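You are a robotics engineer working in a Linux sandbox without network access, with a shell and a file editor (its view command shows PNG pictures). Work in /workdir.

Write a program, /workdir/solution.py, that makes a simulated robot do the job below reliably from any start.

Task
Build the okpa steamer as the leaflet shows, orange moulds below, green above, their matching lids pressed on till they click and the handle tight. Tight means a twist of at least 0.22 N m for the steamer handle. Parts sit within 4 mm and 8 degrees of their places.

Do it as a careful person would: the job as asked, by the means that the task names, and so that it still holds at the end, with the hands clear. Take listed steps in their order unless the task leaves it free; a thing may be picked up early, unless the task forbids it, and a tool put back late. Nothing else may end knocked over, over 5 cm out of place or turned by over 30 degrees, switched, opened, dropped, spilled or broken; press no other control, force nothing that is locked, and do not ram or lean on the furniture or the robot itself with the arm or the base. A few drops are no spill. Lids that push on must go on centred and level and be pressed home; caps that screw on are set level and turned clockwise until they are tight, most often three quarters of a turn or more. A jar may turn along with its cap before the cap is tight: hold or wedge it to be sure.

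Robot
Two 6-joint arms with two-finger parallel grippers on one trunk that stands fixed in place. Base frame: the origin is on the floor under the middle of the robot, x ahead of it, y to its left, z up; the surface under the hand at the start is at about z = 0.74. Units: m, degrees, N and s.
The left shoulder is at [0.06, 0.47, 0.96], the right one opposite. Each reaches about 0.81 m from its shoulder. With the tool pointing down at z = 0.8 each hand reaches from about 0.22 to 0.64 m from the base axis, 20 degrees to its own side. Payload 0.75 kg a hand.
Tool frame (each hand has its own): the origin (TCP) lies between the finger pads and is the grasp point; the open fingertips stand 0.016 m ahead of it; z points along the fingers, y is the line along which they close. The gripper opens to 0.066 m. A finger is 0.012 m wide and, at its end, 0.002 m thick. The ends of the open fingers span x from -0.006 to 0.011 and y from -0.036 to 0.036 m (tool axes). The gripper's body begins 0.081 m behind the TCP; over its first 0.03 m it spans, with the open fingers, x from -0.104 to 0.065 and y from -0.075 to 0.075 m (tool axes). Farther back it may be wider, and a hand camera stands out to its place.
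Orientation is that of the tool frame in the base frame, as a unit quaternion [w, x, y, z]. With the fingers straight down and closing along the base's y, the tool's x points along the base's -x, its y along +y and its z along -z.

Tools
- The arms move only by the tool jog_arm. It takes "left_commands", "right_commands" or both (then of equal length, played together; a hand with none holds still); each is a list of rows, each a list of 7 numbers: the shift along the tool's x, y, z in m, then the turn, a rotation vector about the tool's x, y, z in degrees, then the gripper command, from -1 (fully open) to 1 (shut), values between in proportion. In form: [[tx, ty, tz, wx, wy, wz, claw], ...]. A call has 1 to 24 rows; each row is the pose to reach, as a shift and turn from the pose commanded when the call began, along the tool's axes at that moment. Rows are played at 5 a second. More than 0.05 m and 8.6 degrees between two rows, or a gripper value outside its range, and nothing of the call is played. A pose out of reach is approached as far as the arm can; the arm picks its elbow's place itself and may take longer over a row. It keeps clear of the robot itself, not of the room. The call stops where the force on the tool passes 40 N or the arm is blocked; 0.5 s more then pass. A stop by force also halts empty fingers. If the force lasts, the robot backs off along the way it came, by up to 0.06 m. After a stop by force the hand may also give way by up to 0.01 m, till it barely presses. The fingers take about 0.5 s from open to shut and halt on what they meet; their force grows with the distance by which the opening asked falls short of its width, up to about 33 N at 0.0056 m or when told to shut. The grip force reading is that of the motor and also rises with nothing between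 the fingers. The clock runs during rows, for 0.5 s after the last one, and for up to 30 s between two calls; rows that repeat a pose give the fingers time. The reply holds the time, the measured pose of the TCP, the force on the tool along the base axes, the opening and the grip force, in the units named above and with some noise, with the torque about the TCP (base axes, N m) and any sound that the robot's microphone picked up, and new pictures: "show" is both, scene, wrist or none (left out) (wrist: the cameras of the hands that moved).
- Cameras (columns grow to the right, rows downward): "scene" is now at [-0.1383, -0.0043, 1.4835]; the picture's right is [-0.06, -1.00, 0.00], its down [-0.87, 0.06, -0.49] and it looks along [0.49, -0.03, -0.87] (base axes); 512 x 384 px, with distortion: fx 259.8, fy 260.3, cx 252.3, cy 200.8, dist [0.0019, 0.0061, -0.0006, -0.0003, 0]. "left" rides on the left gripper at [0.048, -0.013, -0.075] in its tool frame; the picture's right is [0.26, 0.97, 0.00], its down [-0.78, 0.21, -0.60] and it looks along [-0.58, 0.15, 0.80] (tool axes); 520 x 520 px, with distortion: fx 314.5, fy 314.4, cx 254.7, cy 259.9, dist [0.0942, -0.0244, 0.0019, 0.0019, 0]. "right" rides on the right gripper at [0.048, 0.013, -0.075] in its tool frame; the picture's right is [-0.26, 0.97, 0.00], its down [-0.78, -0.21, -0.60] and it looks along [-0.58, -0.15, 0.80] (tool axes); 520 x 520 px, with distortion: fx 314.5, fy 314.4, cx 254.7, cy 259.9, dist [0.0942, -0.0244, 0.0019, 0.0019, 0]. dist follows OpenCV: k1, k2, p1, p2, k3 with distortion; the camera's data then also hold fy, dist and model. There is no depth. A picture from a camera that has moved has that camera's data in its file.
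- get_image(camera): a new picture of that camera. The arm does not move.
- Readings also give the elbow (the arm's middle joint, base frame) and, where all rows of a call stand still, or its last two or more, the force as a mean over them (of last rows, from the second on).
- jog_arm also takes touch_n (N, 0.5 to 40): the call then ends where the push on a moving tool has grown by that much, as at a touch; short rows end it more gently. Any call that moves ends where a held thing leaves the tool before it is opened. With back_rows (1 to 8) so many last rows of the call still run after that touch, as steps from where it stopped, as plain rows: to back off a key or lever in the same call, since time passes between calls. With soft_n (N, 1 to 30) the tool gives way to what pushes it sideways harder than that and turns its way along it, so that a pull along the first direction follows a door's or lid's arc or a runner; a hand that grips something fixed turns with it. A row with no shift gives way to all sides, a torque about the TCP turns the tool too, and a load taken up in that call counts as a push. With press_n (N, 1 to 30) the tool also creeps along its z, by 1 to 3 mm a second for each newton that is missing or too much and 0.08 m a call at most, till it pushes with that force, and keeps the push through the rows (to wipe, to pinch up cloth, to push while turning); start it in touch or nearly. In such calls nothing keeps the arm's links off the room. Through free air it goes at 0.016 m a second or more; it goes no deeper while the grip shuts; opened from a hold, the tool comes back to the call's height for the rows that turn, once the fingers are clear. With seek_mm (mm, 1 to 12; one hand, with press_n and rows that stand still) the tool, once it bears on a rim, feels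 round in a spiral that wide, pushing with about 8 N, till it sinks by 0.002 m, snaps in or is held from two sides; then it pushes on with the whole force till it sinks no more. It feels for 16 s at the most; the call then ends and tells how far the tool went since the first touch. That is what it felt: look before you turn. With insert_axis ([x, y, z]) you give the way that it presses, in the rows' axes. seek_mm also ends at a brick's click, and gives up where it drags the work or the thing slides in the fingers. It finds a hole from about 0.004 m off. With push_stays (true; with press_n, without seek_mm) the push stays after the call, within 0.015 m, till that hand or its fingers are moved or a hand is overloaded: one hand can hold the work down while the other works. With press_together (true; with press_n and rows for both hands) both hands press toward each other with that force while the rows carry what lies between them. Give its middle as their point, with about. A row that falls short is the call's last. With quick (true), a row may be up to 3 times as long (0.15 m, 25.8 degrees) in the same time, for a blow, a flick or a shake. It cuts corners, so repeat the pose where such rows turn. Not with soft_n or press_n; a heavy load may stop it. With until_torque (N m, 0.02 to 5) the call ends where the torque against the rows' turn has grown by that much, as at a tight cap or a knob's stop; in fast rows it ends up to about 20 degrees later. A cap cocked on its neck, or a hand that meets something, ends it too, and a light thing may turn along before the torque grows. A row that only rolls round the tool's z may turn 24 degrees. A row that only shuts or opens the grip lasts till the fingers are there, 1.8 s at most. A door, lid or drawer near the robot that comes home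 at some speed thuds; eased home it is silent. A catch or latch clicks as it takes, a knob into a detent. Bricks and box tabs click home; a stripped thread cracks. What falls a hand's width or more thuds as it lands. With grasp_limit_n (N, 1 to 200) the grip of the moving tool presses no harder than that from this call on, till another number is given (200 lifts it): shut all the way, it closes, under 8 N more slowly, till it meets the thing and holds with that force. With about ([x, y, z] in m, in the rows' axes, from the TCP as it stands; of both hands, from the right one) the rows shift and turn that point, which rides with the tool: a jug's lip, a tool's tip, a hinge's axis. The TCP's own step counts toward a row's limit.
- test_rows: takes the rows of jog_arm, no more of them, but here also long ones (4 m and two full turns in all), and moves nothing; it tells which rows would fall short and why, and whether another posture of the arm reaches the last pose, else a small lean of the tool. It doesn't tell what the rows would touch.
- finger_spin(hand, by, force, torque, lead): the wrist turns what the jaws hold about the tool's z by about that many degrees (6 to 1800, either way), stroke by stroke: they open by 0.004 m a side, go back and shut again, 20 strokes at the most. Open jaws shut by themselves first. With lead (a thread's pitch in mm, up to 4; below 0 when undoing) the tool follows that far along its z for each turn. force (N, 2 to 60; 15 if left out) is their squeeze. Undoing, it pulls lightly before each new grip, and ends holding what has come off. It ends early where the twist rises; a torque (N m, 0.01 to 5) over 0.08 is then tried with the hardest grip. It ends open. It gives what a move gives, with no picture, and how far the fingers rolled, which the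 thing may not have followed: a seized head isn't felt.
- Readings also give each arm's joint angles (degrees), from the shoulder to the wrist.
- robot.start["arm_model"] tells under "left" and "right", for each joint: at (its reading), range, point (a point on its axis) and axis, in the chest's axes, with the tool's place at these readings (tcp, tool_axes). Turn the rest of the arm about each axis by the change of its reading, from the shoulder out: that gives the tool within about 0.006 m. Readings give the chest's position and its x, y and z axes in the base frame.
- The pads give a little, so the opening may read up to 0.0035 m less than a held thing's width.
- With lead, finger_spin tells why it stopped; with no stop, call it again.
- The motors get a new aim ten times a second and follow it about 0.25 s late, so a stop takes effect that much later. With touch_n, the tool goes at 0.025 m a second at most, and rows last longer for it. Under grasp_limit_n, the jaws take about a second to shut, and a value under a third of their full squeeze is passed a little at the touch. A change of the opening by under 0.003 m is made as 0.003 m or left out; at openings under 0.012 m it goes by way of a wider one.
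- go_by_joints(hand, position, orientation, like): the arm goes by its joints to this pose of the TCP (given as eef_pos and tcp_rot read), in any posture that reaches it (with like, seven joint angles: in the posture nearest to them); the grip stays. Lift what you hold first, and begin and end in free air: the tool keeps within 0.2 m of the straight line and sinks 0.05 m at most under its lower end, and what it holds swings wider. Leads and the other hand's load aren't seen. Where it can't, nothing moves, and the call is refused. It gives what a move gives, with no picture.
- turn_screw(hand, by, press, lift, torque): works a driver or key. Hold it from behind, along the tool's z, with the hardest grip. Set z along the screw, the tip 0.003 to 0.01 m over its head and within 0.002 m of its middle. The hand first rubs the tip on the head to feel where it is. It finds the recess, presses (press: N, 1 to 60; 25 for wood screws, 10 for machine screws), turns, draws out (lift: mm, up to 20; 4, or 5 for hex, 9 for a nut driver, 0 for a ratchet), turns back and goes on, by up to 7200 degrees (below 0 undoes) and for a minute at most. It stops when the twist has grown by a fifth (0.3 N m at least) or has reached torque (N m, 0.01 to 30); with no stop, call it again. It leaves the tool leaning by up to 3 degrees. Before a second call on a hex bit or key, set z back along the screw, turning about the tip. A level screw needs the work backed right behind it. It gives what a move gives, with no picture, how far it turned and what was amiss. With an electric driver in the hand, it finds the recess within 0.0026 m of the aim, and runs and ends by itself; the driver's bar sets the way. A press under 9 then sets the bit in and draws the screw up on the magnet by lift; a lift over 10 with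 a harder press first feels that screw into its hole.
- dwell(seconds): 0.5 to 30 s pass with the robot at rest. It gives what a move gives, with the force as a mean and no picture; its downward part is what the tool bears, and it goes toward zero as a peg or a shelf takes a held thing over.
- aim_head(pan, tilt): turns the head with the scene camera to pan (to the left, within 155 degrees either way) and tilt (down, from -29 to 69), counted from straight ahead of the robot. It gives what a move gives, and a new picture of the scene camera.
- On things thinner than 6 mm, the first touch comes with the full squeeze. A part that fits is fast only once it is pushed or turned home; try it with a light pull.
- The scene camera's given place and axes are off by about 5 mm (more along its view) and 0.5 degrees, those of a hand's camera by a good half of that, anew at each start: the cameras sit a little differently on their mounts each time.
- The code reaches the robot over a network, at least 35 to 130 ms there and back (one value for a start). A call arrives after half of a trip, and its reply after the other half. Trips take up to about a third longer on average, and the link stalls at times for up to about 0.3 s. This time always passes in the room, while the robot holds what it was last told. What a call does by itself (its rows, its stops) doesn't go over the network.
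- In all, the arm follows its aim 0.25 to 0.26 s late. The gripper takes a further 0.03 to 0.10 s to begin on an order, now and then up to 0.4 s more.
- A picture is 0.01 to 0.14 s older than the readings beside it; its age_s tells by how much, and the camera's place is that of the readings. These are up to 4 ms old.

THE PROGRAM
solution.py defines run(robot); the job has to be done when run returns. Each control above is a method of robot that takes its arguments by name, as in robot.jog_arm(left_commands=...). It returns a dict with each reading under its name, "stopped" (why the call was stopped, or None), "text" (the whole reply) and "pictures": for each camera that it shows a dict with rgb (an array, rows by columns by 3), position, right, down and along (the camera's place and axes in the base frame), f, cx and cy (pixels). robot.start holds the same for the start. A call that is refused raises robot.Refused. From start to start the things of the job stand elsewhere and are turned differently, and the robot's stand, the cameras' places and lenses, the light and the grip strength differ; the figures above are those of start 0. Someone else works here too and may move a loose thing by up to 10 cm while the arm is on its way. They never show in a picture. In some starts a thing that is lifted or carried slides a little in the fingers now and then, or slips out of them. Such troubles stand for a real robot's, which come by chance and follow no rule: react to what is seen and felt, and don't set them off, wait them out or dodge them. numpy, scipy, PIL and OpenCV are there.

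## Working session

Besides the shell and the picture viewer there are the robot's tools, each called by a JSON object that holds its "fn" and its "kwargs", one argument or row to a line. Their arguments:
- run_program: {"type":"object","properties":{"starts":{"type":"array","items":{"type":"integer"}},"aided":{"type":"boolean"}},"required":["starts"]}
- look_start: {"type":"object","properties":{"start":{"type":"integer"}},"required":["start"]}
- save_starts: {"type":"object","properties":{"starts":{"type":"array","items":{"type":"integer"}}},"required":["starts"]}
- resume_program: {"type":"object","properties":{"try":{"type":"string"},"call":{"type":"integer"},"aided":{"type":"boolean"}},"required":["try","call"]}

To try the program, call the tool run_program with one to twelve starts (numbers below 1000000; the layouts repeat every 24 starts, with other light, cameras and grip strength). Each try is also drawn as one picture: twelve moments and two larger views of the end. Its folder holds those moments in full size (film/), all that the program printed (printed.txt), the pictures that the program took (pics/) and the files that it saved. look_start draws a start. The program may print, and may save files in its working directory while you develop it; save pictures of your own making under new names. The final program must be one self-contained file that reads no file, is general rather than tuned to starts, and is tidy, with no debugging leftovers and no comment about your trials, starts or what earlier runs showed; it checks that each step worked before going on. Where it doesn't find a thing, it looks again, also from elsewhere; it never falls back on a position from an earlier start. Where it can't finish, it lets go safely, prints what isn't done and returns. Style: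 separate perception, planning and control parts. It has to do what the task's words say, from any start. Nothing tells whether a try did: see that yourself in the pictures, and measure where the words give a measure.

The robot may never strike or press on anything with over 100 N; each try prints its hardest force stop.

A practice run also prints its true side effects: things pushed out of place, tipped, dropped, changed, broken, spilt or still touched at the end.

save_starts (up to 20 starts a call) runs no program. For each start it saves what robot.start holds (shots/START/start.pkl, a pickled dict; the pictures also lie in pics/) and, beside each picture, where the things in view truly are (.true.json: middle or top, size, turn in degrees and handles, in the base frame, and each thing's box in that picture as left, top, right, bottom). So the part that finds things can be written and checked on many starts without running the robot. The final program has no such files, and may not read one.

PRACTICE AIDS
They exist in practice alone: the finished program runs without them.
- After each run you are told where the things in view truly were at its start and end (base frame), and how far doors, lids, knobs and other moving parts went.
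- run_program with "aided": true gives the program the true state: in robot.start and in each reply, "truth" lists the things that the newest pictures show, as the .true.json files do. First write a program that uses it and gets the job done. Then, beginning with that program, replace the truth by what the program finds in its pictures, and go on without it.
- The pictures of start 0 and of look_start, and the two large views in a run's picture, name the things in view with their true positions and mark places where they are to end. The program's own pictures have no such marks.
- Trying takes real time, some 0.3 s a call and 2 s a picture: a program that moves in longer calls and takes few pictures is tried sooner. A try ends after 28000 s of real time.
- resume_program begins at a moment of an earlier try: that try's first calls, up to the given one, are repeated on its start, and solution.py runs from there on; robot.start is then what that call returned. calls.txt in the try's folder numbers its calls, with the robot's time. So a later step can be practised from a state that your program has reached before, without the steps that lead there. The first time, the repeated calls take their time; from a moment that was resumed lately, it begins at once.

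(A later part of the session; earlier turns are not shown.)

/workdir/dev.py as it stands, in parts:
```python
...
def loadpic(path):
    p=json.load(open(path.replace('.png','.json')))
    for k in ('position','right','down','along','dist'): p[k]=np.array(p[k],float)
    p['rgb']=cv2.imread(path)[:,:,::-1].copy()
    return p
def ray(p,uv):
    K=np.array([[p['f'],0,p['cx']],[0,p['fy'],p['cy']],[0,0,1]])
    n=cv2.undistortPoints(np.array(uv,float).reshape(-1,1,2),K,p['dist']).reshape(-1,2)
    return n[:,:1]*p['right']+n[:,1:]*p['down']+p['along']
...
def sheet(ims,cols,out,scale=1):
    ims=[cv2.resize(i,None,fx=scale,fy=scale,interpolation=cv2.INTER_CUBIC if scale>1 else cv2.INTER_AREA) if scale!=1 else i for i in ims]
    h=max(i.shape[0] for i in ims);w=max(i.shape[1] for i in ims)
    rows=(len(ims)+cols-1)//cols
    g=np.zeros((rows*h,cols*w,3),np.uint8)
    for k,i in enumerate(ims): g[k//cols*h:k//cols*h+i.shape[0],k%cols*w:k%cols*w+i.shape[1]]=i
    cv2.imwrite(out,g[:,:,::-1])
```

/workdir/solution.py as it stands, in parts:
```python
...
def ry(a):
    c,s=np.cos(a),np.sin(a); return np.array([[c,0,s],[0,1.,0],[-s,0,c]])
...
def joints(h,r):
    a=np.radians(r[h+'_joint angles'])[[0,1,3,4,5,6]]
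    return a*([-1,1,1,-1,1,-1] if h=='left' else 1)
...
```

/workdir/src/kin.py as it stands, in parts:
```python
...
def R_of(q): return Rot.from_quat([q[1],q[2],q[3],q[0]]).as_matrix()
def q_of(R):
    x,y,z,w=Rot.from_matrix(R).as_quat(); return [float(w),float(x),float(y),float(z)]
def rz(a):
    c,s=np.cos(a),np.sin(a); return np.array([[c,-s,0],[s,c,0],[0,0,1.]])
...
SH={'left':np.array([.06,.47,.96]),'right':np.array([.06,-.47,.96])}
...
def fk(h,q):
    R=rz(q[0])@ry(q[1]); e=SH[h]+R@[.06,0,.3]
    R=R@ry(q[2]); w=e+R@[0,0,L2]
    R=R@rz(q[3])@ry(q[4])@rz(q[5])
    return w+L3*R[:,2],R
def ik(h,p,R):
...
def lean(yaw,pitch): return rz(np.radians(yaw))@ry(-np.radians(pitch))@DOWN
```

View /workdir/tmp/a.png

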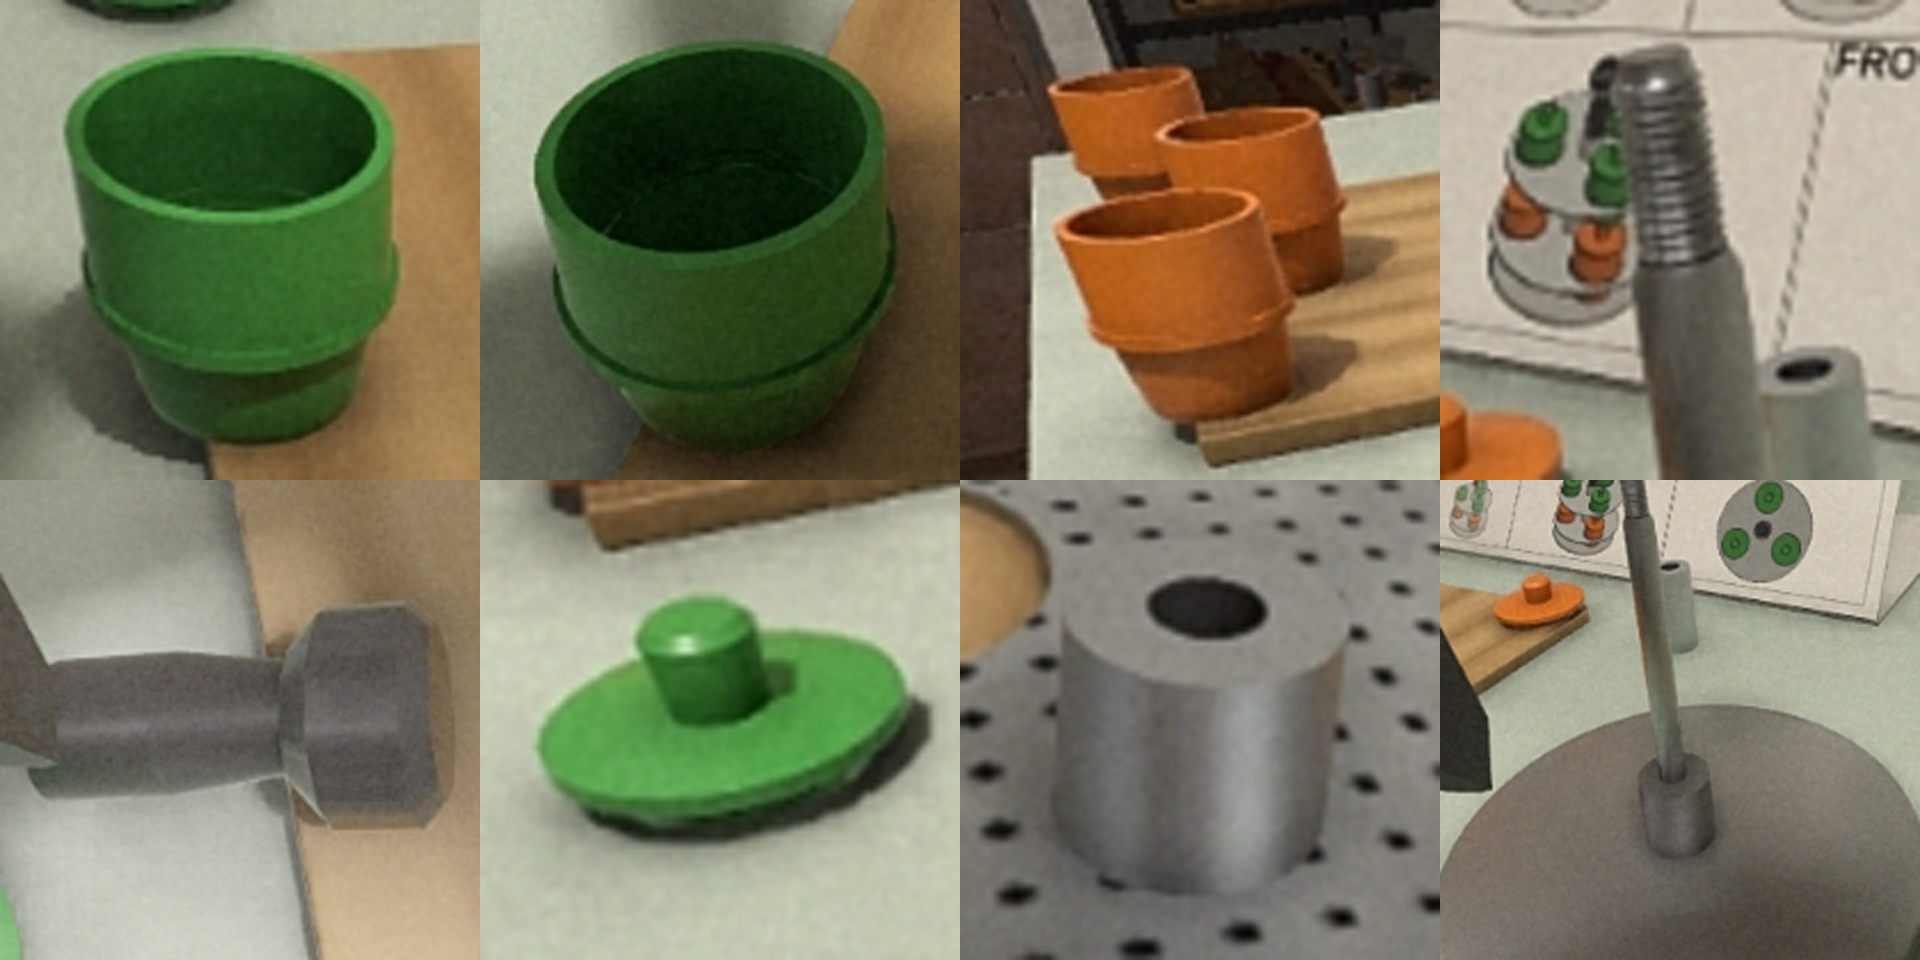

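```bash
cd /workdir; cat > fit0.py <<'EOF'
"""offline measuring tools (mm units for shapes)"""
import sys; sys.path.insert(0,'src')
import numpy as np, cv2
from scipy.optimize import least_squares
from kin import *
from dev import *
def proj(p,P):
    x=P[...,0]/P[...,2];y=P[...,1]/P[...,2];k1,k2,p1,p2,k3=p['dist'];r=x*x+y*y;g=1+r*(k1+r*(k2+r*k3))
    return np.stack([p['f']*(x*g+2*p1*x*y+p2*(r+2*x*x))+p['cx'],p['fy']*(y*g+p1*(r+2*y*y)+2*p2*x*y)+p['cy']],-1)
def camR(p):
    U,_,V=np.linalg.svd(np.c_[p['right'],p['down'],p['along']]);return U@V
def blocked(prof,X,eye,holes=None):
    D=eye-X;D/=np.linalg.norm(D,axis=1)[:,None];hit=np.zeros(len(X),bool)
    for (r0,h0),(r1,h1) in zip(prof[:-1],prof[1:]):
        if abs(h1-h0)<1e-9:
            t=(h0-X[:,2])/D[:,2];Q=X[:,:2]+t[:,None]*D[:,:2];r=np.hypot(*Q.T)
            m=(t>6e-4)&(r>min(r0,r1))&(r<max(r0,r1))
            if holes is not None:
                for c in holes[0]: m&=np.hypot(*(Q-c).T)>holes[1]
            hit|=m
        else:
            k=(r1-r0)/(h1-h0);rr=r0-5e-5+k*(X[:,2]-h0)
            a=D[:,0]**2+D[:,1]**2-(k*D[:,2])**2;b=X[:,0]*D[:,0]+X[:,1]*D[:,1]-rr*k*D[:,2];c=X[:,0]**2+X[:,1]**2-rr*rr
            s=b*b-a*c;q=np.sqrt(np.maximum(s,0))
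            for t in((-b+q)/a,(-b-q)/a):
                h=X[:,2]+t*D[:,2];hit|=(s>0)&(t>6e-4)&(h>min(h0,h1))&(h<max(h0,h1))
    return hit
def samples(sh,g,eye,step):
    """rows: i0,i1,t,angle,hole"""
    prof=np.array(sh['prof'](g))*1e-3;S=[]
    for i in sh['rings']:
        n=int(np.clip(2*np.pi*prof[i,0]/step,12,160));S+=[(i,i,0,a,-1) for a in np.arange(n)*2*np.pi/n]
    for i in sh['sides']:
        (r0,h0),(r1,h1)=prof[i],prof[i+1];k=(r1-r0)/(h1-h0);c=(r0+k*(eye[2]-h0))/np.hypot(*eye[:2])
        if abs(c)<1:
            n=max(1,int(abs(h1-h0)/step))
            S+=[(i,i+1,(j+.5)/n,np.arctan2(eye[1],eye[0])+s*np.arccos(c),-1) for s in(1,-1) for j in range(n)]
    if 'holes' in sh:
        n=int(np.clip(.15/step,12,60));S+=[(0,0,0,a,k) for k in range(3) for a in np.arange(n)*2*np.pi/n]
    S=np.array(S);X,T=points(sh,g,S)
    ho=None
    if 'holes' in sh:
        d,r,h=np.array(sh['holes'](g))*1e-3;ho=([d*np.array([np.cos(a),np.sin(a)]) for a in np.arange(3)*2*np.pi/3],r)
    return S[~blocked(prof,X,eye,ho)]
def points(sh,g,S):
    prof=np.array(sh['prof'](g))*1e-3;a=prof[S[:,0].astype(int)];b=prof[S[:,1].astype(int)];m=a+(b-a)*S[:,2:3]
    c,s=np.cos(S[:,3]),np.sin(S[:,3]);X=np.c_[m[:,0]*c,m[:,0]*s,m[:,1]]
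    T=np.where((S[:,0]==S[:,1])[:,None],np.c_[-s,c,0*c],np.c_[(b-a)[:,0]*c,(b-a)[:,0]*s,(b-a)[:,1]])
    if 'holes' in sh:
        d,r,h=np.array(sh['holes'](g))*1e-3;k=S[:,4]*2*np.pi/3
        X=np.where(S[:,4:5]>=0,np.c_[d*np.cos(k)+r*c,d*np.sin(k)+r*s,h+0*c],X)
    return X,T/np.linalg.norm(T,axis=1)[:,None]
def prep(p):
    if 'im' in p: return
    p['im']=cv2.GaussianBlur(p['rgb'].astype(np.float32),(0,0),.6)
    d=(cv2.GaussianBlur(p['rgb'],(0,0),1.5).max(2)<p.get('dark',48)).astype(np.uint8)
    n,l,st,_=cv2.connectedComponentsWithStats(cv2.morphologyEx(d,cv2.MORPH_OPEN,np.ones((5,5))))
    p['mask']=cv2.dilate(np.isin(l,[i for i in range(1,n) if st[i,4]>7000]).astype(np.uint8),np.ones((9,9)))>0
def geom(p,sh,g,R,o,px=4):
    S=samples(sh,g,-R.T@o,px*np.linalg.norm(o)/p['f']);X,T=points(sh,g,S);P=X@R.T+o
    u=proj(p,P);t=proj(p,P+1e-4*T@R.T)-u;t/=np.linalg.norm(t,axis=1)[:,None];H,W=p['rgb'].shape[:2]
    ok=(P[:,2]>.02)&(u[:,0]>4)&(u[:,0]<W-5)&(u[:,1]>4)&(u[:,1]<H-5)
    ok[ok]=~p['mask'][u[ok,1].astype(int),u[ok,0].astype(int)]
    return S[ok],u[ok],t[ok],np.c_[-t[ok,1],t[ok,0]]
def edges(p,u,t,n,K):
    s=np.arange(-K-1,K+1.01,.5);I=0
    for w in(-2,-1,0,1,2):
        m=(u[:,None]+s[None,:,None]*n[:,None]+w*t[:,None]).astype(np.float32)
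        I=I+cv2.remap(p['im'],m[...,0],m[...,1],cv2.INTER_LINEAR,borderMode=cv2.BORDER_REPLICATE)/5
    G=np.linalg.norm(I[:,2:]-I[:,:-2],axis=2);s=s[2:-2];a,b,c=G[:,:-2],G[:,1:-1],G[:,2:]
    sc=np.where((b>=a)&(b>c)&(b>2.5),np.minimum(b,25)**.5*np.exp(-.5*(s/(.7*K))**2),0);j=sc.argmax(1);i=np.arange(len(u))
    a,b,c=a[i,j],b[i,j],c[i,j];d=s[j]+.25*(a-c)/np.minimum(a-2*b+c,-1e-6)
    ok=sc[i,j]>0
    return np.where(ok,d,0),np.where(ok,np.minimum(b/12,1),0)
def shift(p,sh,g,R,o,K):
    S,u,t,n=geom(p,sh,g,R,o,6);im=cv2.GaussianBlur(p['im'],(0,0),1.5)
    gx=np.pad(cv2.Sobel(im,-1,1,0)*~p['mask'][...,None],((K,K),(K,K),(0,0)));gy=np.pad(cv2.Sobel(im,-1,0,1)*~p['mask'][...,None],((K,K),(K,K),(0,0)));sc=0
    for (x,y),m in zip(np.round(u).astype(int),n):
        a,b=gx[y:y+2*K+1,x:x+2*K+1],gy[y:y+2*K+1,x:x+2*K+1]
        sc=sc+np.clip(np.linalg.norm(a*m[0]+b*m[1],axis=2)-np.linalg.norm(a*m[1]-b*m[0],axis=2),0,50)
    y,x=np.unravel_index(sc.argmax(),sc.shape);u0=proj(p,o)
    d=lambda v:(lambda r:r/np.linalg.norm(r))(camR(p).T@ray(p,[v])[0])
    Q=Rot.from_rotvec(np.cross(d(u0),d(u0+[x-K,y-K]))).as_matrix()
    return Q@R,Q@o
def refine(obs,sh,g,free=(),Ks=(8,6,4,3,2,2)):
    """obs: list of [pic,R,o]"""
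    g=dict(g);g0=dict(g)
    for K in Ks:
        D=[]
        for p,R,o in obs:
            S,u,t,n=geom(p,sh,g,R,o);d,w=edges(p,u,t,n,K);D.append((S,u+d[:,None]*n,n,w))
        def res(x):
            gg=dict(g);gg.update({k:g[k]+x[6*len(obs)+i] for i,k in enumerate(free)});out=[]
            for i,((p,R,o),(S,e,n,w)) in enumerate(zip(obs,D)):
                X,_=points(sh,gg,S);P=X@(Rot.from_rotvec(x[6*i+3:6*i+6]*.02).as_matrix()@R).T+o+x[6*i:6*i+3]*1e-3
                out.append(w*((proj(p,P)-e)*n).sum(1))
            return np.concatenate(out+[x*.15,[.2*(gg[k]-g0[k]) for k in free]])
        x=least_squares(res,np.zeros(6*len(obs)+len(free)),loss='cauchy',f_scale=.2*K,max_nfev=8).x
        for i,ob in enumerate(obs): ob[1]=Rot.from_rotvec(x[6*i+3:6*i+6]*.02).as_matrix()@ob[1];ob[2]=ob[2]+x[6*i:6*i+3]*1e-3
        g.update({k:g[k]+x[6*len(obs)+i] for i,k in enumerate(free)})
    return g
def quality(p,sh,g,R,o):
    S,u,t,n=geom(p,sh,g,R,o);d,w=edges(p,u,t,n,2);return len(u),((abs(d)<.7)&(w>0)).mean()
def draw(p,sh,g,R,o,size=400):
    S,u,t,n=geom(p,sh,g,R,o);c=(u.min(0)+u.max(0))/2;w=(u.max(0)-u.min(0)).max()/2+8;k=size/(2*w)
    M=np.array([[-k,0,size/2+k*c[0]],[0,-k,size/2+k*c[1]]]);im=cv2.warpAffine((255*(p['rgb']/255.)**.7).astype(np.uint8),M,(size,size),flags=cv2.INTER_CUBIC)
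    for v in u@M[:,:2].T+M[:,2]: cv2.circle(im,(int(v[0]*16),int(v[1]*16)),16,(255,0,255),-1,cv2.LINE_AA,4)
    return im
def start(p,sh,g,pos,R=np.eye(3),K=30):
    prep(p);C=camR(p);ob=[p,*shift(p,sh,g,C.T@R,C.T@(np.array(pos)-p['position']),K)];refine([ob],sh,g);return ob
MOULD=dict(prof=lambda g:[(0,3),(g['rb']-2.5,3),(g['ri'],g['hb']+2),(g['ri'],48),(g['ro'],48),(g['ro'],g['hb']+g['tb']),(28.5,g['hb']+g['tb']),(28.5,g['hb']),(g['rt'],g['hb']),(g['rb'],0),(0,0)],rings=[3,4,6,7,9],sides=[4,8])
gM=dict(rb=20,ri=24.3,ro=27,hb=21,tb=1.5,rt=24)
LID=dict(prof=lambda g:[(0,24),(g['rk']-1,24),(g['rk'],23),(g['rk2'],g['hk']),(28,g['hf']),(28,g['hp']),(g['rp'],g['hp']),(g['rp2'],0),(0,0)],rings=[2,3,4,5,7],sides=[2,6])
gL=dict(rk=8.5,rk2=8,hk=10,hf=9.5,hp=7,rp=24,rp2=22)
TIER=dict(prof=lambda g:[(g['ri'],0),(g['ri'],g['H']),(g['rh'],g['H']),(g['rh'],g['t']),(95,g['t']),(95,0),(g['ri'],0)],rings=[1,2,3,4],sides=[2],holes=lambda g:(g['d'],g['r'],g['t']))
gT=dict(ri=4.7,rh=11,t=2,d=62,r=25,H=25)
FOOT=dict(prof=lambda g:[(0,150),(g['rt']-.8,150),(g['rt'],149),(g['rt'],g['ht']),(g['rp'],g['ht']-g['hs']),(g['rp'],g['hc']),(g['rc'],g['hc']),(g['rc'],g['hd']),(88,g['t']),(88,0),(0,0)],rings=[1,6,7,8],sides=[2,3,4,6])
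gF=dict(rt=3.2,ht=135,hs=3,rp=4,hc=30,rc=11,hd=6,t=4)
TUBE=dict(prof=lambda g:[(g['ri'],0),(g['ri'],50),(g['ro'],50),(g['ro'],0),(g['ri'],0)],rings=[1,2,3],sides=[2])
gS=dict(ri=4.7,ro=10.7)
EOF
cat > m1.py <<'EOF'
from fit0 import *
P=lambda n:loadpic(f'runs/006_start24/pics/{n}.png')
ims=[]
def go(sh,g,L,free):
    obs=[start(P(n),sh,g,pos,*a) for n,pos,*a in L]
    g=refine(obs,sh,g,free,(4,3,3,2,2,2));print({k:round(float(v),2) for k,v in g.items()})
    for (p,R,o),l in zip(obs,L):
        C=camR(p);print(l[0],np.round(quality(p,sh,g,R,o),2),'dpos',((p['position']+C@o-l[1])*1e3).round(1),'axis',np.degrees((C@R)[:2,2]).round(1),'yaw',round(np.degrees(np.arctan2((C@R)[1,0],(C@R)[0,0])),1));ims.append(draw(p,sh,g,R,o))
go(MOULD,gM,[('033_left',(.318,.26,.749)),('049_right',(.474,-.206,.749)),('054_right',(.474,-.206,.749)),('056_right',(.474,-.206,.749)),('052_right',(.285,.151,.749))],list(gM))
go(LID,gL,[('033_left',(.484,.145,.749)),('052_right',(.293,-.122,.74)),('052_right',(.288,.02,.74)),('049_right',(.293,-.122,.74)),('054_right',(.661,-.206,.74))],list(gL))
Y=rz(np.radians(-169+90))
go(TIER,gT,[('029_left',(.504,.328,.749),Y),('031_left',(.504,.328,.749),Y)],list(gT))
go(FOOT,gF,[(n,(.456,-.049,.74)) for n in('041_right','044_right','046_right','036_left','052_right')],list(gF))
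go(TUBE,gS,[(n,(.596,.038,.74)) for n in('038_left','036_left','041_right')],list(gS))
sheet(ims,5,'tmp/a.png')
EOF
time python3 m1.py
```

```text
{'rb': 21.32, 'ri': 24.2, 'ro': 27.13, 'hb': 21.9, 'tb': 0.0, 'rt': 23.47}
033_left [236.     0.92] dpos [0.5 7.3 3.5] axis [ 1.7 -0.7] yaw 9.0
049_right [190.     0.92] dpos [-2.4  2.2 -1.9] axis [-0.6 -2.2] yaw 4.0
054_right [222.     0.94] dpos [ 0.7  6.6 -2.5] axis [-1.1 -2. ] yaw 1.1
056_right [255.     0.69] dpos [3.  4.5 0.3] axis [ 1.7 -0.7] yaw -0.4
052_right [113.     0.82] dpos [22.   6.   7.2] axis [-1.  -0.2] yaw -6.8
{'rk': 9.01, 'rk2': 7.97, 'hk': 10.97, 'hf': 9.8, 'hp': 6.72, 'rp': 24.0, 'rp2': 20.02}
033_left [87.    0.85] dpos [ 8.7 15.6 -4. ] axis [ 1.  -0.5] yaw 3.0
052_right [122.     0.92] dpos [ 8.3  6.8 -0.8] axis [-1.  -1.6] yaw -2.8
052_right [87.   0.9] dpos [15.3  8.4  2.5] axis [-1.  -1.5] yaw -4.7
049_right [111.     0.95] dpos [ 0.7 10.4 -1.3] axis [-0.6 -2.2] yaw 2.6
054_right [87.    0.86] dpos [ 0.9 -0.6  0. ] axis [-0.9 -1.9] yaw 0.6
{'ri': 5.35, 'rh': 12.9, 't': 1.62, 'd': 60.17, 'r': 25.71, 'H': 25.3}
029_left [339.     0.78] dpos [-2.   4.6  4.2] axis [1.2 0.2] yaw -76.4
031_left [324.    0.5] dpos [ 0.4  9.8 -1.2] axis [ 0.5 -0.5] yaw -76.7
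{'rt': 3.74, 'ht': 131.74, 'hs': 3.58, 'rp': 4.88, 'hc': 32.13, 'rc': 12.95, 'hd': 5.57, 't': 3.59}
041_right [240.    0.9] dpos [-0.8 12.3 -1.1] axis [-0.5 -2.4] yaw 8.9
044_right [194.     0.88] dpos [-1.5 10.5  3. ] axis [ 0.3 -2.7] yaw -6.9
046_right [259.     0.85] dpos [0.5 9.4 4.7] axis [ 0.2 -2.6] yaw 14.8
036_left [179.     0.68] dpos [ 4.6 17.2  6.4] axis [ 1.6 -0.4] yaw 5.7
052_right [162.     0.83] dpos [14.  -0.8  7. ] axis [-1.2 -1.6] yaw -6.0
{'ri': 5.24, 'ro': 10.89}
038_left [107.     0.86] dpos [-0.8  7.7  1.4] axis [1.9 0.4] yaw 3.9
036_left [61.    0.89] dpos [ 3.8 17.4 -1.5] axis [ 1.6 -0.8] yaw 3.3
041_right [57.    0.84] dpos [0.4 7.5 2.5] axis [-0.  -1.8] yaw 0.7
real	0m8.656s
user	0m11.921s
sys	0m0.368s
```

View /workdir/tmp/a.png

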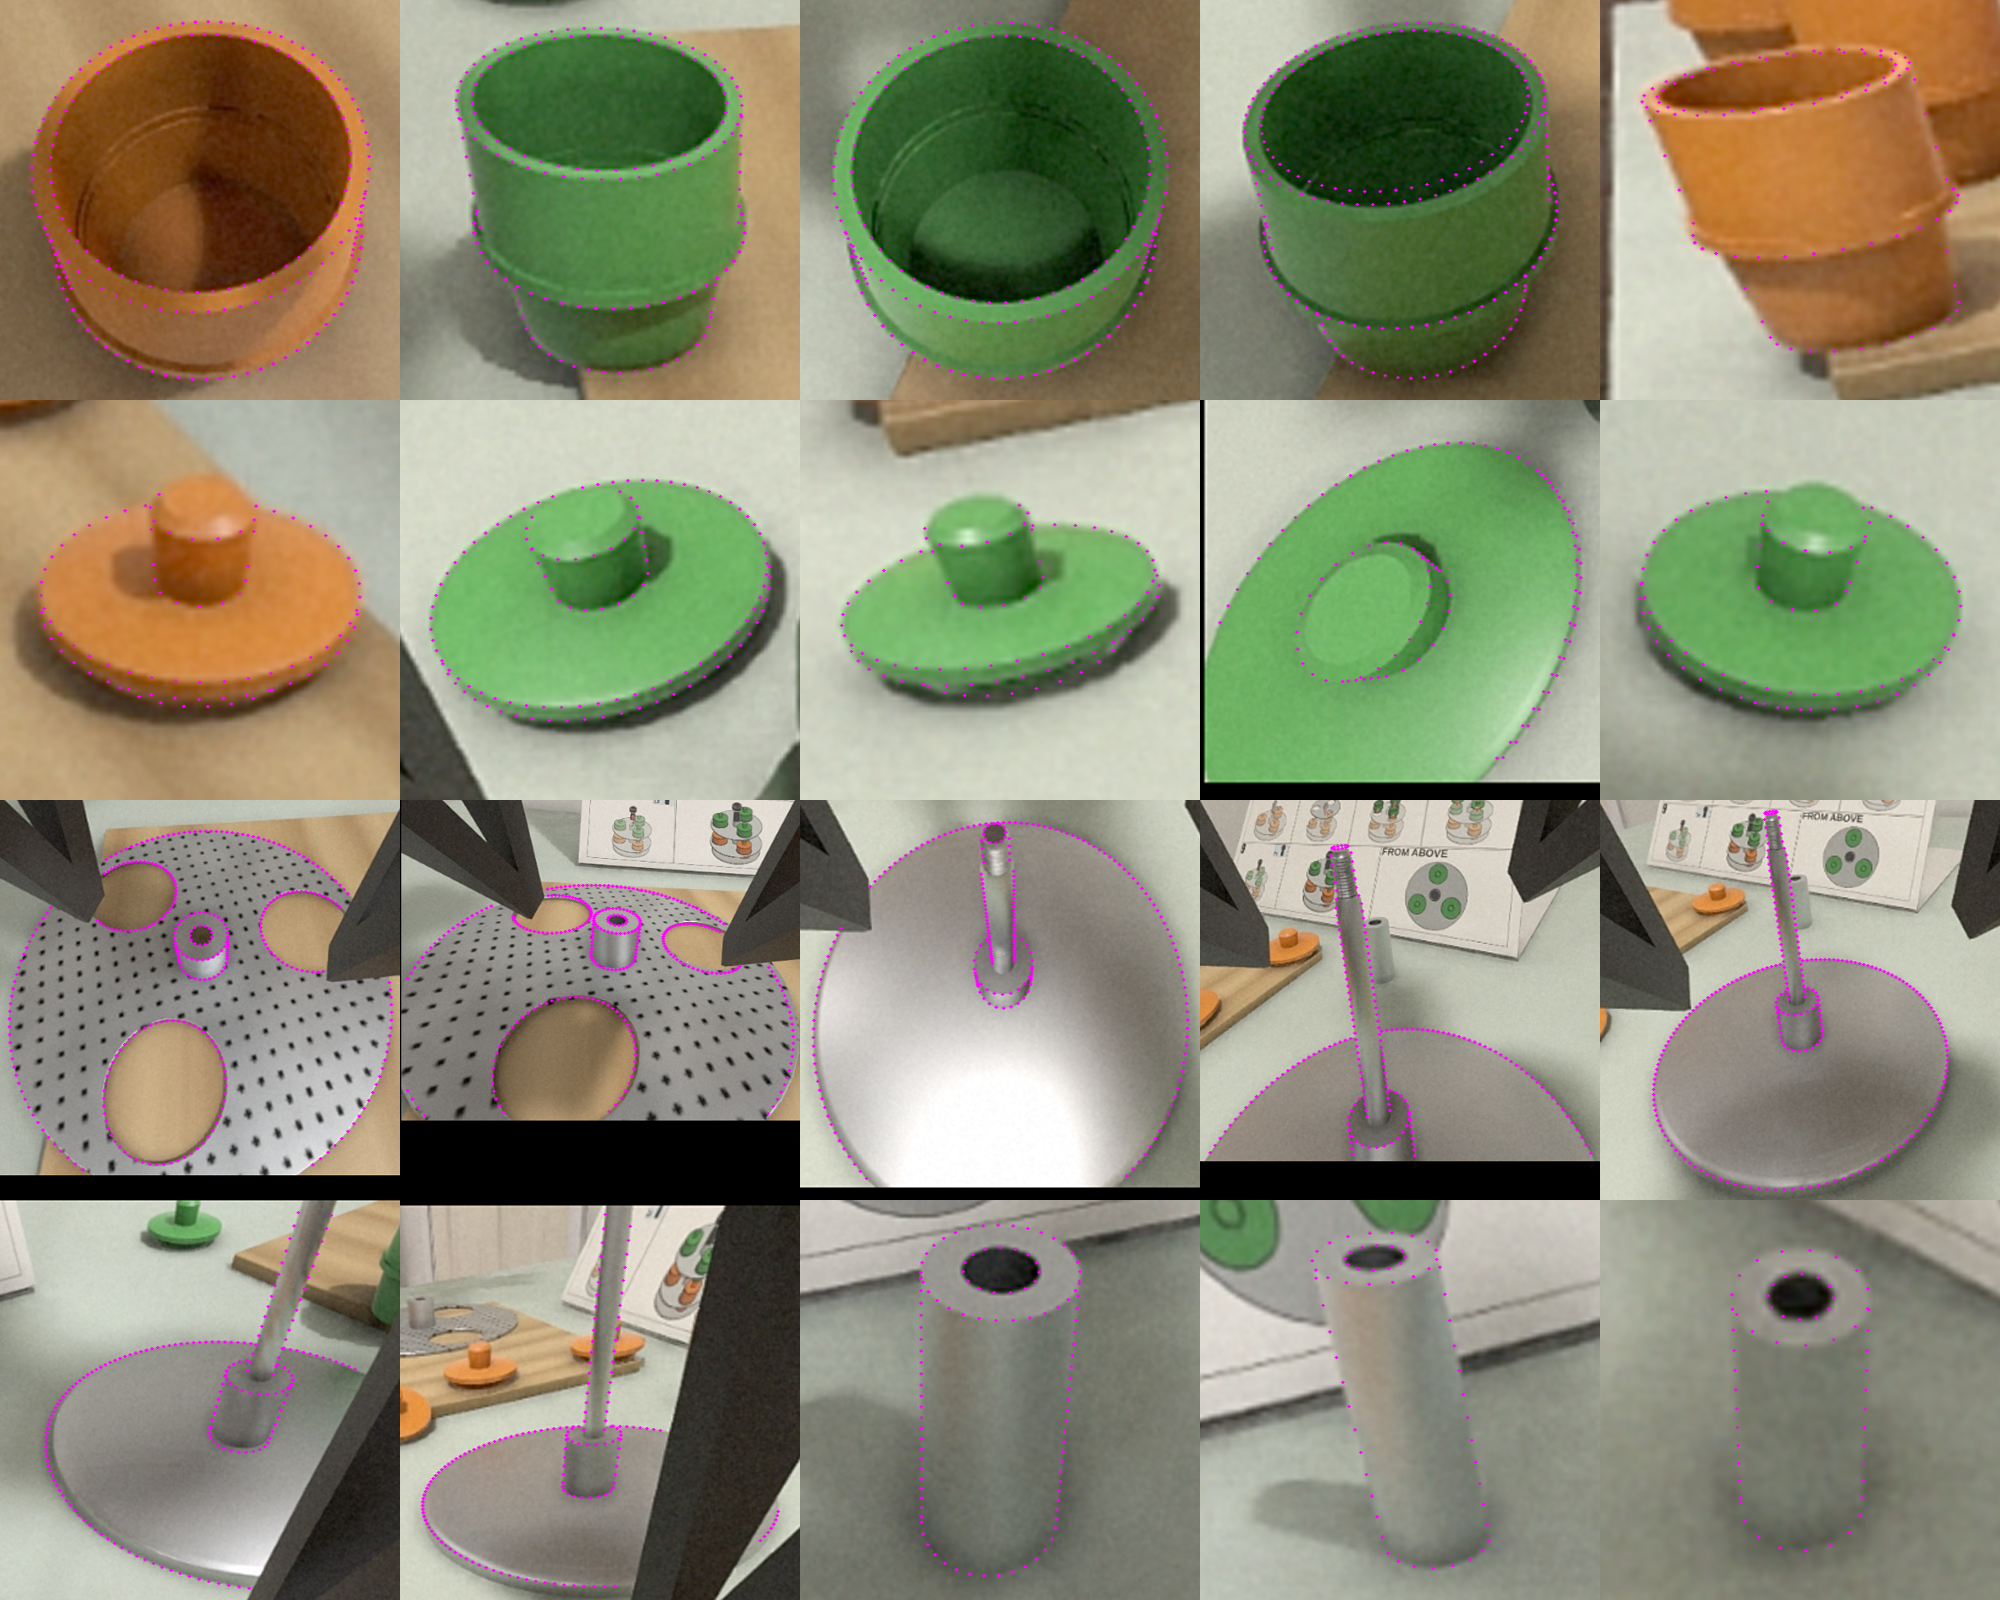

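```bash
cd /workdir
cat src/kin.py > solution.py; cat >> solution.py <<'EOF'
import pickle
def run(robot):
    rng=np.random.default_rng(1)
    log=[];cmd={};last={}
    T=robot.start['truth'];s=robot.start
    foot=[t for t in T if t['name']=='steamer foot'][0]['centre']
    cam={}
    for h in SH:
        R=R_of(s[h+'_tcp_rot']);p=np.array(s[h+'_eef_pos']);c=s['pictures'][h]
        cam[h]=R.T@(c['position']-p)
    def move(h,q,show='none',tag='',extra=0):
        q0=cmd[h];p0,R0=fk(h,q0);p1,R1=fk(h,q)
        n=int(max(np.linalg.norm(p1-p0)/.03,np.degrees(abs(q-q0).max())/5,Rot.from_matrix(R0.T@R1).magnitude()/np.radians(5)))+1
        way=[q0+(q-q0)*(k+1)/n for k in range(n)]+[q]*extra
        while way:
            part,way=way[:24],way[24:];p0,R0=fk(h,cmd[h]);rows=[]
            for w in part:
                p,R=fk(h,w);rows.append([*(R0.T@(p-p0)),*np.degrees(Rot.from_matrix(R0.T@R).as_rotvec()),-1])
            r=robot.jog_arm(**{h+'_commands':rows},show='none' if way else show);cmd[h]=part[-1]
            if r['stopped']: print('stopped',r['stopped'])
        log.append((h,tag,q.copy(),r))
    home={}
    for h,sg in (('left',1),('right',-1)):
        p,R=np.array([.33,.40*sg,1.02]),lean(-15*sg,15)
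        robot.go_by_joints(hand=h,position=list(p),orientation=q_of(R));cmd[h]=home[h]=ik(h,p,R)
    r=robot.aim_head(pan=0,tilt=50);log.append(('scene','',None,r))
    for h,sg in (('left',1),('right',-1)):
        tier=[t for t in T if t['name']=='steamer tier' and t['centre'][1]*sg>0][0]['centre']
        k=0
        while k<22:
            tg=np.array([foot,tier][k%2]);tg[2]=.77;tg[:2]+=rng.normal(0,.02,2)
            v=tg-SH[h];R=lean(np.degrees(np.arctan2(v[1],v[0]))+rng.uniform(-70,70),rng.uniform(-15,45))@rz(rng.normal(0,.15))
            d=np.array([-.45,-.12*-sg,.88]);p=tg-R@(cam[h]+d*rng.uniform(.2,.36));q=ik(h,p,R)
            if q is None or q[2]<.45 or abs(q[3])>1.7 or q[4]<.3 or q[4]>2.1 or abs(q[5])>2.6 or p[0]>.6 or p[0]<.15: continue
            way=[fk(h,cmd[h]+(q-cmd[h])*t)[0] for t in np.linspace(0,1,12)]
            if any(w[2]<(.945 if np.linalg.norm(w[:2]-foot[:2])<.2 else .87) or w[0]>.62 for w in way): continue
            move(h,q,'wrist','pose',1);k+=1
            if k in(5,10):
                for j in range(6):
                    for sn in(1,-1):
                        d=np.zeros(6);d[j]=sn*np.radians(4 if j<3 else 8)
                        if j in(1,2) and sn>0: d[j]*=.7
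                        move(h,q+d,'none','away');move(h,q,'wrist',f'back{j}{sn:+d}',1)
        move(h,home[h])
    pickle.dump((T,log),open('cal.pkl','wb'))
EOF
```

```text
(no output)
```

{"fn": "run_program", "kwargs": {
  "starts": [24,30,40],
  "aided": true
}}

```text
start 24: the program ran to its end; ended at 326 s after 159 calls; force stops 0; side effects: none; picture: runs/008_start24/film.png
truly, at the start (base frame, m): steamer foot middle [0.456, -0.049, 0.815], turned -93.0 degrees; steamer tier middle [0.504, 0.328, 0.761], turned -169.0 degrees; orange mould middle [0.285, 0.379, 0.773], turned -35.0 degrees; orange mould middle [0.318, 0.26, 0.773], turned -177.0 degrees; orange mould middle [0.285, 0.151, 0.773], turned 104.0 degrees; steamer tier middle [0.49, -0.473, 0.761], turned -4.0 degrees; green mould middle [0.336, -0.443, 0.773], turned -91.0 degrees; green mould middle [0.279, -0.354, 0.773], turned 153.0 degrees; green mould middle [0.474, -0.206, 0.773], turned -160.0 degrees; spacer tube middle [0.596, 0.038, 0.765], turned 160.0 degrees; orange lid middle [0.59, 0.137, 0.761], turned -173.0 degrees; orange lid middle [0.484, 0.145, 0.761], turned -92.0 degrees; orange lid middle [0.398, 0.104, 0.758], turned -21.0 degrees; green lid middle [0.293, -0.122, 0.752], turned -126.0 degrees; green lid middle [0.288, 0.02, 0.752], turned 66.0 degrees; green lid middle [0.661, -0.206, 0.752], turned -21.0 degrees
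truly, at the end (base frame, m): steamer foot middle [0.495, -0.089, 0.815], turned -93.0 degrees; steamer tier middle [0.504, 0.328, 0.761], turned -169.0 degrees; orange mould middle [0.285, 0.379, 0.773], turned -35.0 degrees; orange mould middle [0.318, 0.26, 0.773], turned -177.0 degrees; orange mould middle [0.285, 0.151, 0.773], turned 104.0 degrees; steamer tier middle [0.49, -0.473, 0.761], turned -4.0 degrees; green mould middle [0.336, -0.443, 0.773], turned -91.0 degrees; green mould middle [0.279, -0.354, 0.773], turned 153.0 degrees; green mould middle [0.474, -0.206, 0.773], turned -160.0 degrees; spacer tube middle [0.596, 0.038, 0.765], turned 160.0 degrees; orange lid middle [0.59, 0.137, 0.761], turned -173.0 degrees; orange lid middle [0.484, 0.145, 0.761], turned -92.0 degrees; orange lid middle [0.398, 0.104, 0.758], turned -21.0 degrees; green lid middle [0.293, -0.122, 0.752], turned -126.0 degrees; green lid middle [0.288, 0.02, 0.752], turned 66.0 degrees; green lid middle [0.661, -0.206, 0.752], turned -21.0 degrees

start 30: the program ran to its end; ended at 322 s after 154 calls; force stops 0; side effects: none; picture: runs/008_start30/film.png
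truly, at the start (base frame, m): steamer foot middle [0.469, -0.016, 0.815], turned -80.0 degrees; steamer tier middle [0.491, 0.363, 0.761], turned -77.0 degrees; orange mould middle [0.314, 0.418, 0.768], turned -7.0 degrees; orange mould middle [0.287, 0.295, 0.773], turned -67.0 degrees; orange mould middle [0.283, 0.208, 0.773], turned -23.0 degrees; steamer tier middle [0.455, -0.433, 0.761], turned -89.0 degrees; green mould middle [0.29, -0.502, 0.764], turned -140.0 degrees; green mould middle [0.422, -0.224, 0.773], turned -31.0 degrees; green mould middle [0.297, -0.111, 0.764], turned 164.0 degrees; spacer tube middle [0.289, 0.073, 0.765], turned -148.0 degrees; orange lid middle [0.597, 0.153, 0.761], turned 6.0 degrees; orange lid middle [0.45, 0.141, 0.761], turned -24.0 degrees; orange lid middle [0.305, -0.019, 0.752], turned -144.0 degrees; green lid middle [0.562, -0.215, 0.761], turned 94.0 degrees; green lid middle [0.338, -0.234, 0.761], turned -170.0 degrees; green lid middle [0.662, -0.132, 0.752], turned 138.0 degrees
truly, at the end (base frame, m): steamer foot middle [0.469, -0.016, 0.815], turned -80.0 degrees; steamer tier middle [0.491, 0.363, 0.761], turned -77.0 degrees; orange mould middle [0.314, 0.418, 0.768], turned -7.0 degrees; orange mould middle [0.287, 0.295, 0.773], turned -67.0 degrees; orange mould middle [0.283, 0.208, 0.773], turned -23.0 degrees; steamer tier middle [0.455, -0.433, 0.761], turned -89.0 degrees; green mould middle [0.29, -0.502, 0.764], turned -140.0 degrees; green mould middle [0.422, -0.224, 0.773], turned -31.0 degrees; green mould middle [0.297, -0.111, 0.764], turned 164.0 degrees; spacer tube middle [0.289, 0.073, 0.765], turned -148.0 degrees; orange lid middle [0.597, 0.153, 0.761], turned 6.0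 degrees; orange lid middle [0.45, 0.141, 0.761], turned -24.0 degrees; orange lid middle [0.305, -0.019, 0.752], turned -144.0 degrees; green lid middle [0.562, -0.215, 0.761], turned 94.0 degrees; green lid middle [0.338, -0.234, 0.761], turned -170.0 degrees; green lid middle [0.662, -0.132, 0.752], turned 138.0 degrees

start 40: the program ran to its end; ended at 310 s after 155 calls; force stops 0; side effects: none; picture: runs/008_start40/film.png
truly, at the start (base frame, m): steamer foot middle [0.502, -0.03, 0.815], turned -138.0 degrees; steamer tier middle [0.482, 0.39, 0.761], turned 119.0 degrees; orange mould middle [0.288, 0.463, 0.764], turned -57.0 degrees; orange mould middle [0.305, 0.338, 0.773], turned -14.0 degrees; orange mould middle [0.283, -0.12, 0.764], turned -59.0 degrees; steamer tier middle [0.579, -0.425, 0.761], turned 160.0 degrees; green mould middle [0.393, -0.41, 0.773], turned 50.0 degrees; green mould middle [0.364, -0.53, 0.764], turned 23.0 degrees; green mould middle [0.291, -0.228, 0.773], turned -179.0 degrees; spacer tube middle [0.38, 0.143, 0.774], turned -123.0 degrees; orange lid middle [0.593, 0.153, 0.761], turned 66.0 degrees; orange lid middle [0.329, -0.022, 0.752], turned 3.0 degrees; orange lid middle [0.3, 0.125, 0.761], turned 122.0 degrees; green lid middle [0.565, -0.208, 0.761], turned 0.0 degrees; green lid middle [0.41, -0.218, 0.761], turned 107.0 degrees; green lid middle [0.692, -0.18, 0.752], turned 87.0 degrees
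truly, at the end (base frame, m): steamer foot middle [0.502, -0.03, 0.815], turned -138.0 degrees; steamer tier middle [0.482, 0.39, 0.761], turned 119.0 degrees; orange mould middle [0.288, 0.463, 0.764], turned -57.0 degrees; orange mould middle [0.305, 0.338, 0.773], turned -14.0 degrees; orange mould middle [0.283, -0.12, 0.764], turned -59.0 degrees; steamer tier middle [0.579, -0.425, 0.761], turned 160.0 degrees; green mould middle [0.393, -0.41, 0.773], turned 50.0 degrees; green mould middle [0.364, -0.53, 0.764], turned 23.0 degrees; green mould middle [0.291, -0.228, 0.773], turned -179.0 degrees; spacer tube middle [0.38, 0.143, 0.774], turned -123.0 degrees; orange lid middle [0.593, 0.153, 0.761], turned 66.0 degrees; orange lid middle [0.329, -0.022, 0.752], turned 3.0 degrees; orange lid middle [0.3, 0.125, 0.761], turned 122.0 degrees; green lid middle [0.565, -0.208, 0.761], turned 0.0 degrees; green lid middle [0.41, -0.218, 0.761], turned 107.0 degrees; green lid middle [0.692, -0.18, 0.752], turned 87.0 degrees
```

```bash
cd /workdir; ls -l --time-style=full-iso runs/008_start*/film.png runs/008_start*/solution.py | cut -c30-
cat > a1.py <<'EOF'
from fit0 import *
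np.set_printoptions(precision=2,suppress=True,linewidth=200)
def tg(q):
    s1=np.sin(q[1]+A1);s2=np.sin(q[1]+q[2]);return s1,s2
for st in (24,30,40):
    T,log=pickle.load(open(f'runs/008_start{st}/cal.pkl','rb'))
    for h in SH:
        L=[l for l in log if l[0]==h]
        qc=np.array([l[2] for l in L]);qm=np.array([joints(h,l[3]) for l in L])
        e=np.degrees(qm-qc)[1:];d=np.degrees(np.diff(qc,axis=0));q=qm[1:]
        print(st,h)
        for j in range(6):
            m=abs(d[:,j])>2.5;s=np.sign(d[m,j]);Q=q[m]
            G=[]
            for x in Q:
                p,R=fk(h,x);B=rz(x[0]);F=B@ry(x[1]+x[2]);ax4=(F@rz(x[3]))[:,1];z=R[:,2];g=np.array([0,0,-1.])
                G.append([np.sin(x[1]+A1),np.sin(x[1]+x[2]),np.cross(z,g)@B[:,1],np.cross(z,g)@F[:,2],np.cross(z,g)@ax4,np.cross(-R[:,0],g)@z])
            G=np.array(G)
            cols={0:[],1:[0,1,2],2:[1,2],3:[3],4:[4],5:[5]}[j]
            A=np.c_[np.ones(m.sum()),s,G[:,cols]]
            if j in(1,2): A=np.c_[A,s*(G[:,0]+G[:,1] if j==1 else G[:,1])]
            c=np.linalg.lstsq(A,e[m,j],rcond=None)[0]
            print('  ',j,m.sum(),c,'rms %.3f'%np.std(A@c-e[m,j]))
EOF
python3 a1.py
```

```text
869 1970-01-01 00:00:00.000000000 +0000 runs/008_start24/film.png
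964 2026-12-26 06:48:36.900478760 +0000 runs/008_start24/solution.py
676 1970-01-01 00:00:00.000000000 +0000 runs/008_start30/film.png
964 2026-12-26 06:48:37.326502117 +0000 runs/008_start30/solution.py
175 1970-01-01 00:00:00.000000000 +0000 runs/008_start40/film.png
964 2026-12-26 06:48:37.421264153 +0000 runs/008_start40/solution.py
24 left
   0 30 [-0.05 -0.18] rms 0.152
   1 24 [-0.32 -0.13  0.99  0.98  0.32 -0.43] rms 0.136
   2 28 [-0.28 -0.04  0.85 -0.13 -0.55] rms 0.190
   3 28 [ 0.1  -0.27  0.74] rms 0.351
   4 29 [ 0.01 -0.15  0.45] rms 0.172
   5 28 [-0.14 -0.35 -0.96] rms 0.419
24 right
   0 30 [ 0.09 -0.26] rms 0.198
   1 30 [-0.45 -0.03  1.25  1.14  0.72 -0.45] rms 0.170
   2 29 [ 2.5  -2.96 -2.1   0.13  2.71] rms 0.227
   3 30 [-0.02 -0.14  0.69] rms 0.201
   4 29 [-0.05 -0.11  0.51] rms 0.222
   5 30 [ 0.05 -0.27  0.02] rms 0.253
30 left
   0 30 [-0.06 -0.19] rms 0.149
   1 28 [ 0.83 -0.02  0.78 -0.17 -0.19 -0.45] rms 0.176
   2 30 [-0.65  0.09  1.47 -0.3  -0.6 ] rms 0.242
   3 29 [ 0.03 -0.17  0.61] rms 0.147
   4 29 [-0.15 -0.12  1.07] rms 0.202
   5 30 [ 0.02 -0.37  1.17] rms 0.210
30 right
   0 29 [ 0.1  -0.26] rms 0.238
   1 30 [-0.03 -0.07  0.62  0.82  0.22 -0.4 ] rms 0.178
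   2 30 [-0.1   0.19  0.58 -0.37 -0.65] rms 0.211
   3 30 [-0.09 -0.17  0.16] rms 0.191
   4 29 [ 0.   -0.1   0.74] rms 0.222
   5 30 [ 0.05 -0.29 -0.49] rms 0.363
40 left
   0 29 [-0.24 -0.24] rms 0.374
   1 30 [ 0.54 -0.06  0.1   0.98 -1.51 -0.43] rms 0.336
   2 29 [-3.64  0.13  3.11  2.46 -0.47] rms 0.664
   3 30 [-0.26 -0.14  1.36] rms 0.299
   4 28 [ 0.63 -0.01  0.35] rms 0.553
   5 29 [ 0.58 -0.59 -0.42] rms 0.694
40 right
   0 30 [ 0.04 -0.24] rms 0.151
   1 29 [-0.03 -0.29  0.78  0.91  0.01 -0.26] rms 0.140
   2 30 [ 0.09 -0.26  0.31 -0.25 -0.1 ] rms 0.199
   3 30 [-0.03 -0.17  0.83] rms 0.242
   4 27 [-0.07 -0.13  0.19] rms 0.203
   5 30 [-0.11 -0.39  0.69] rms 0.267
```

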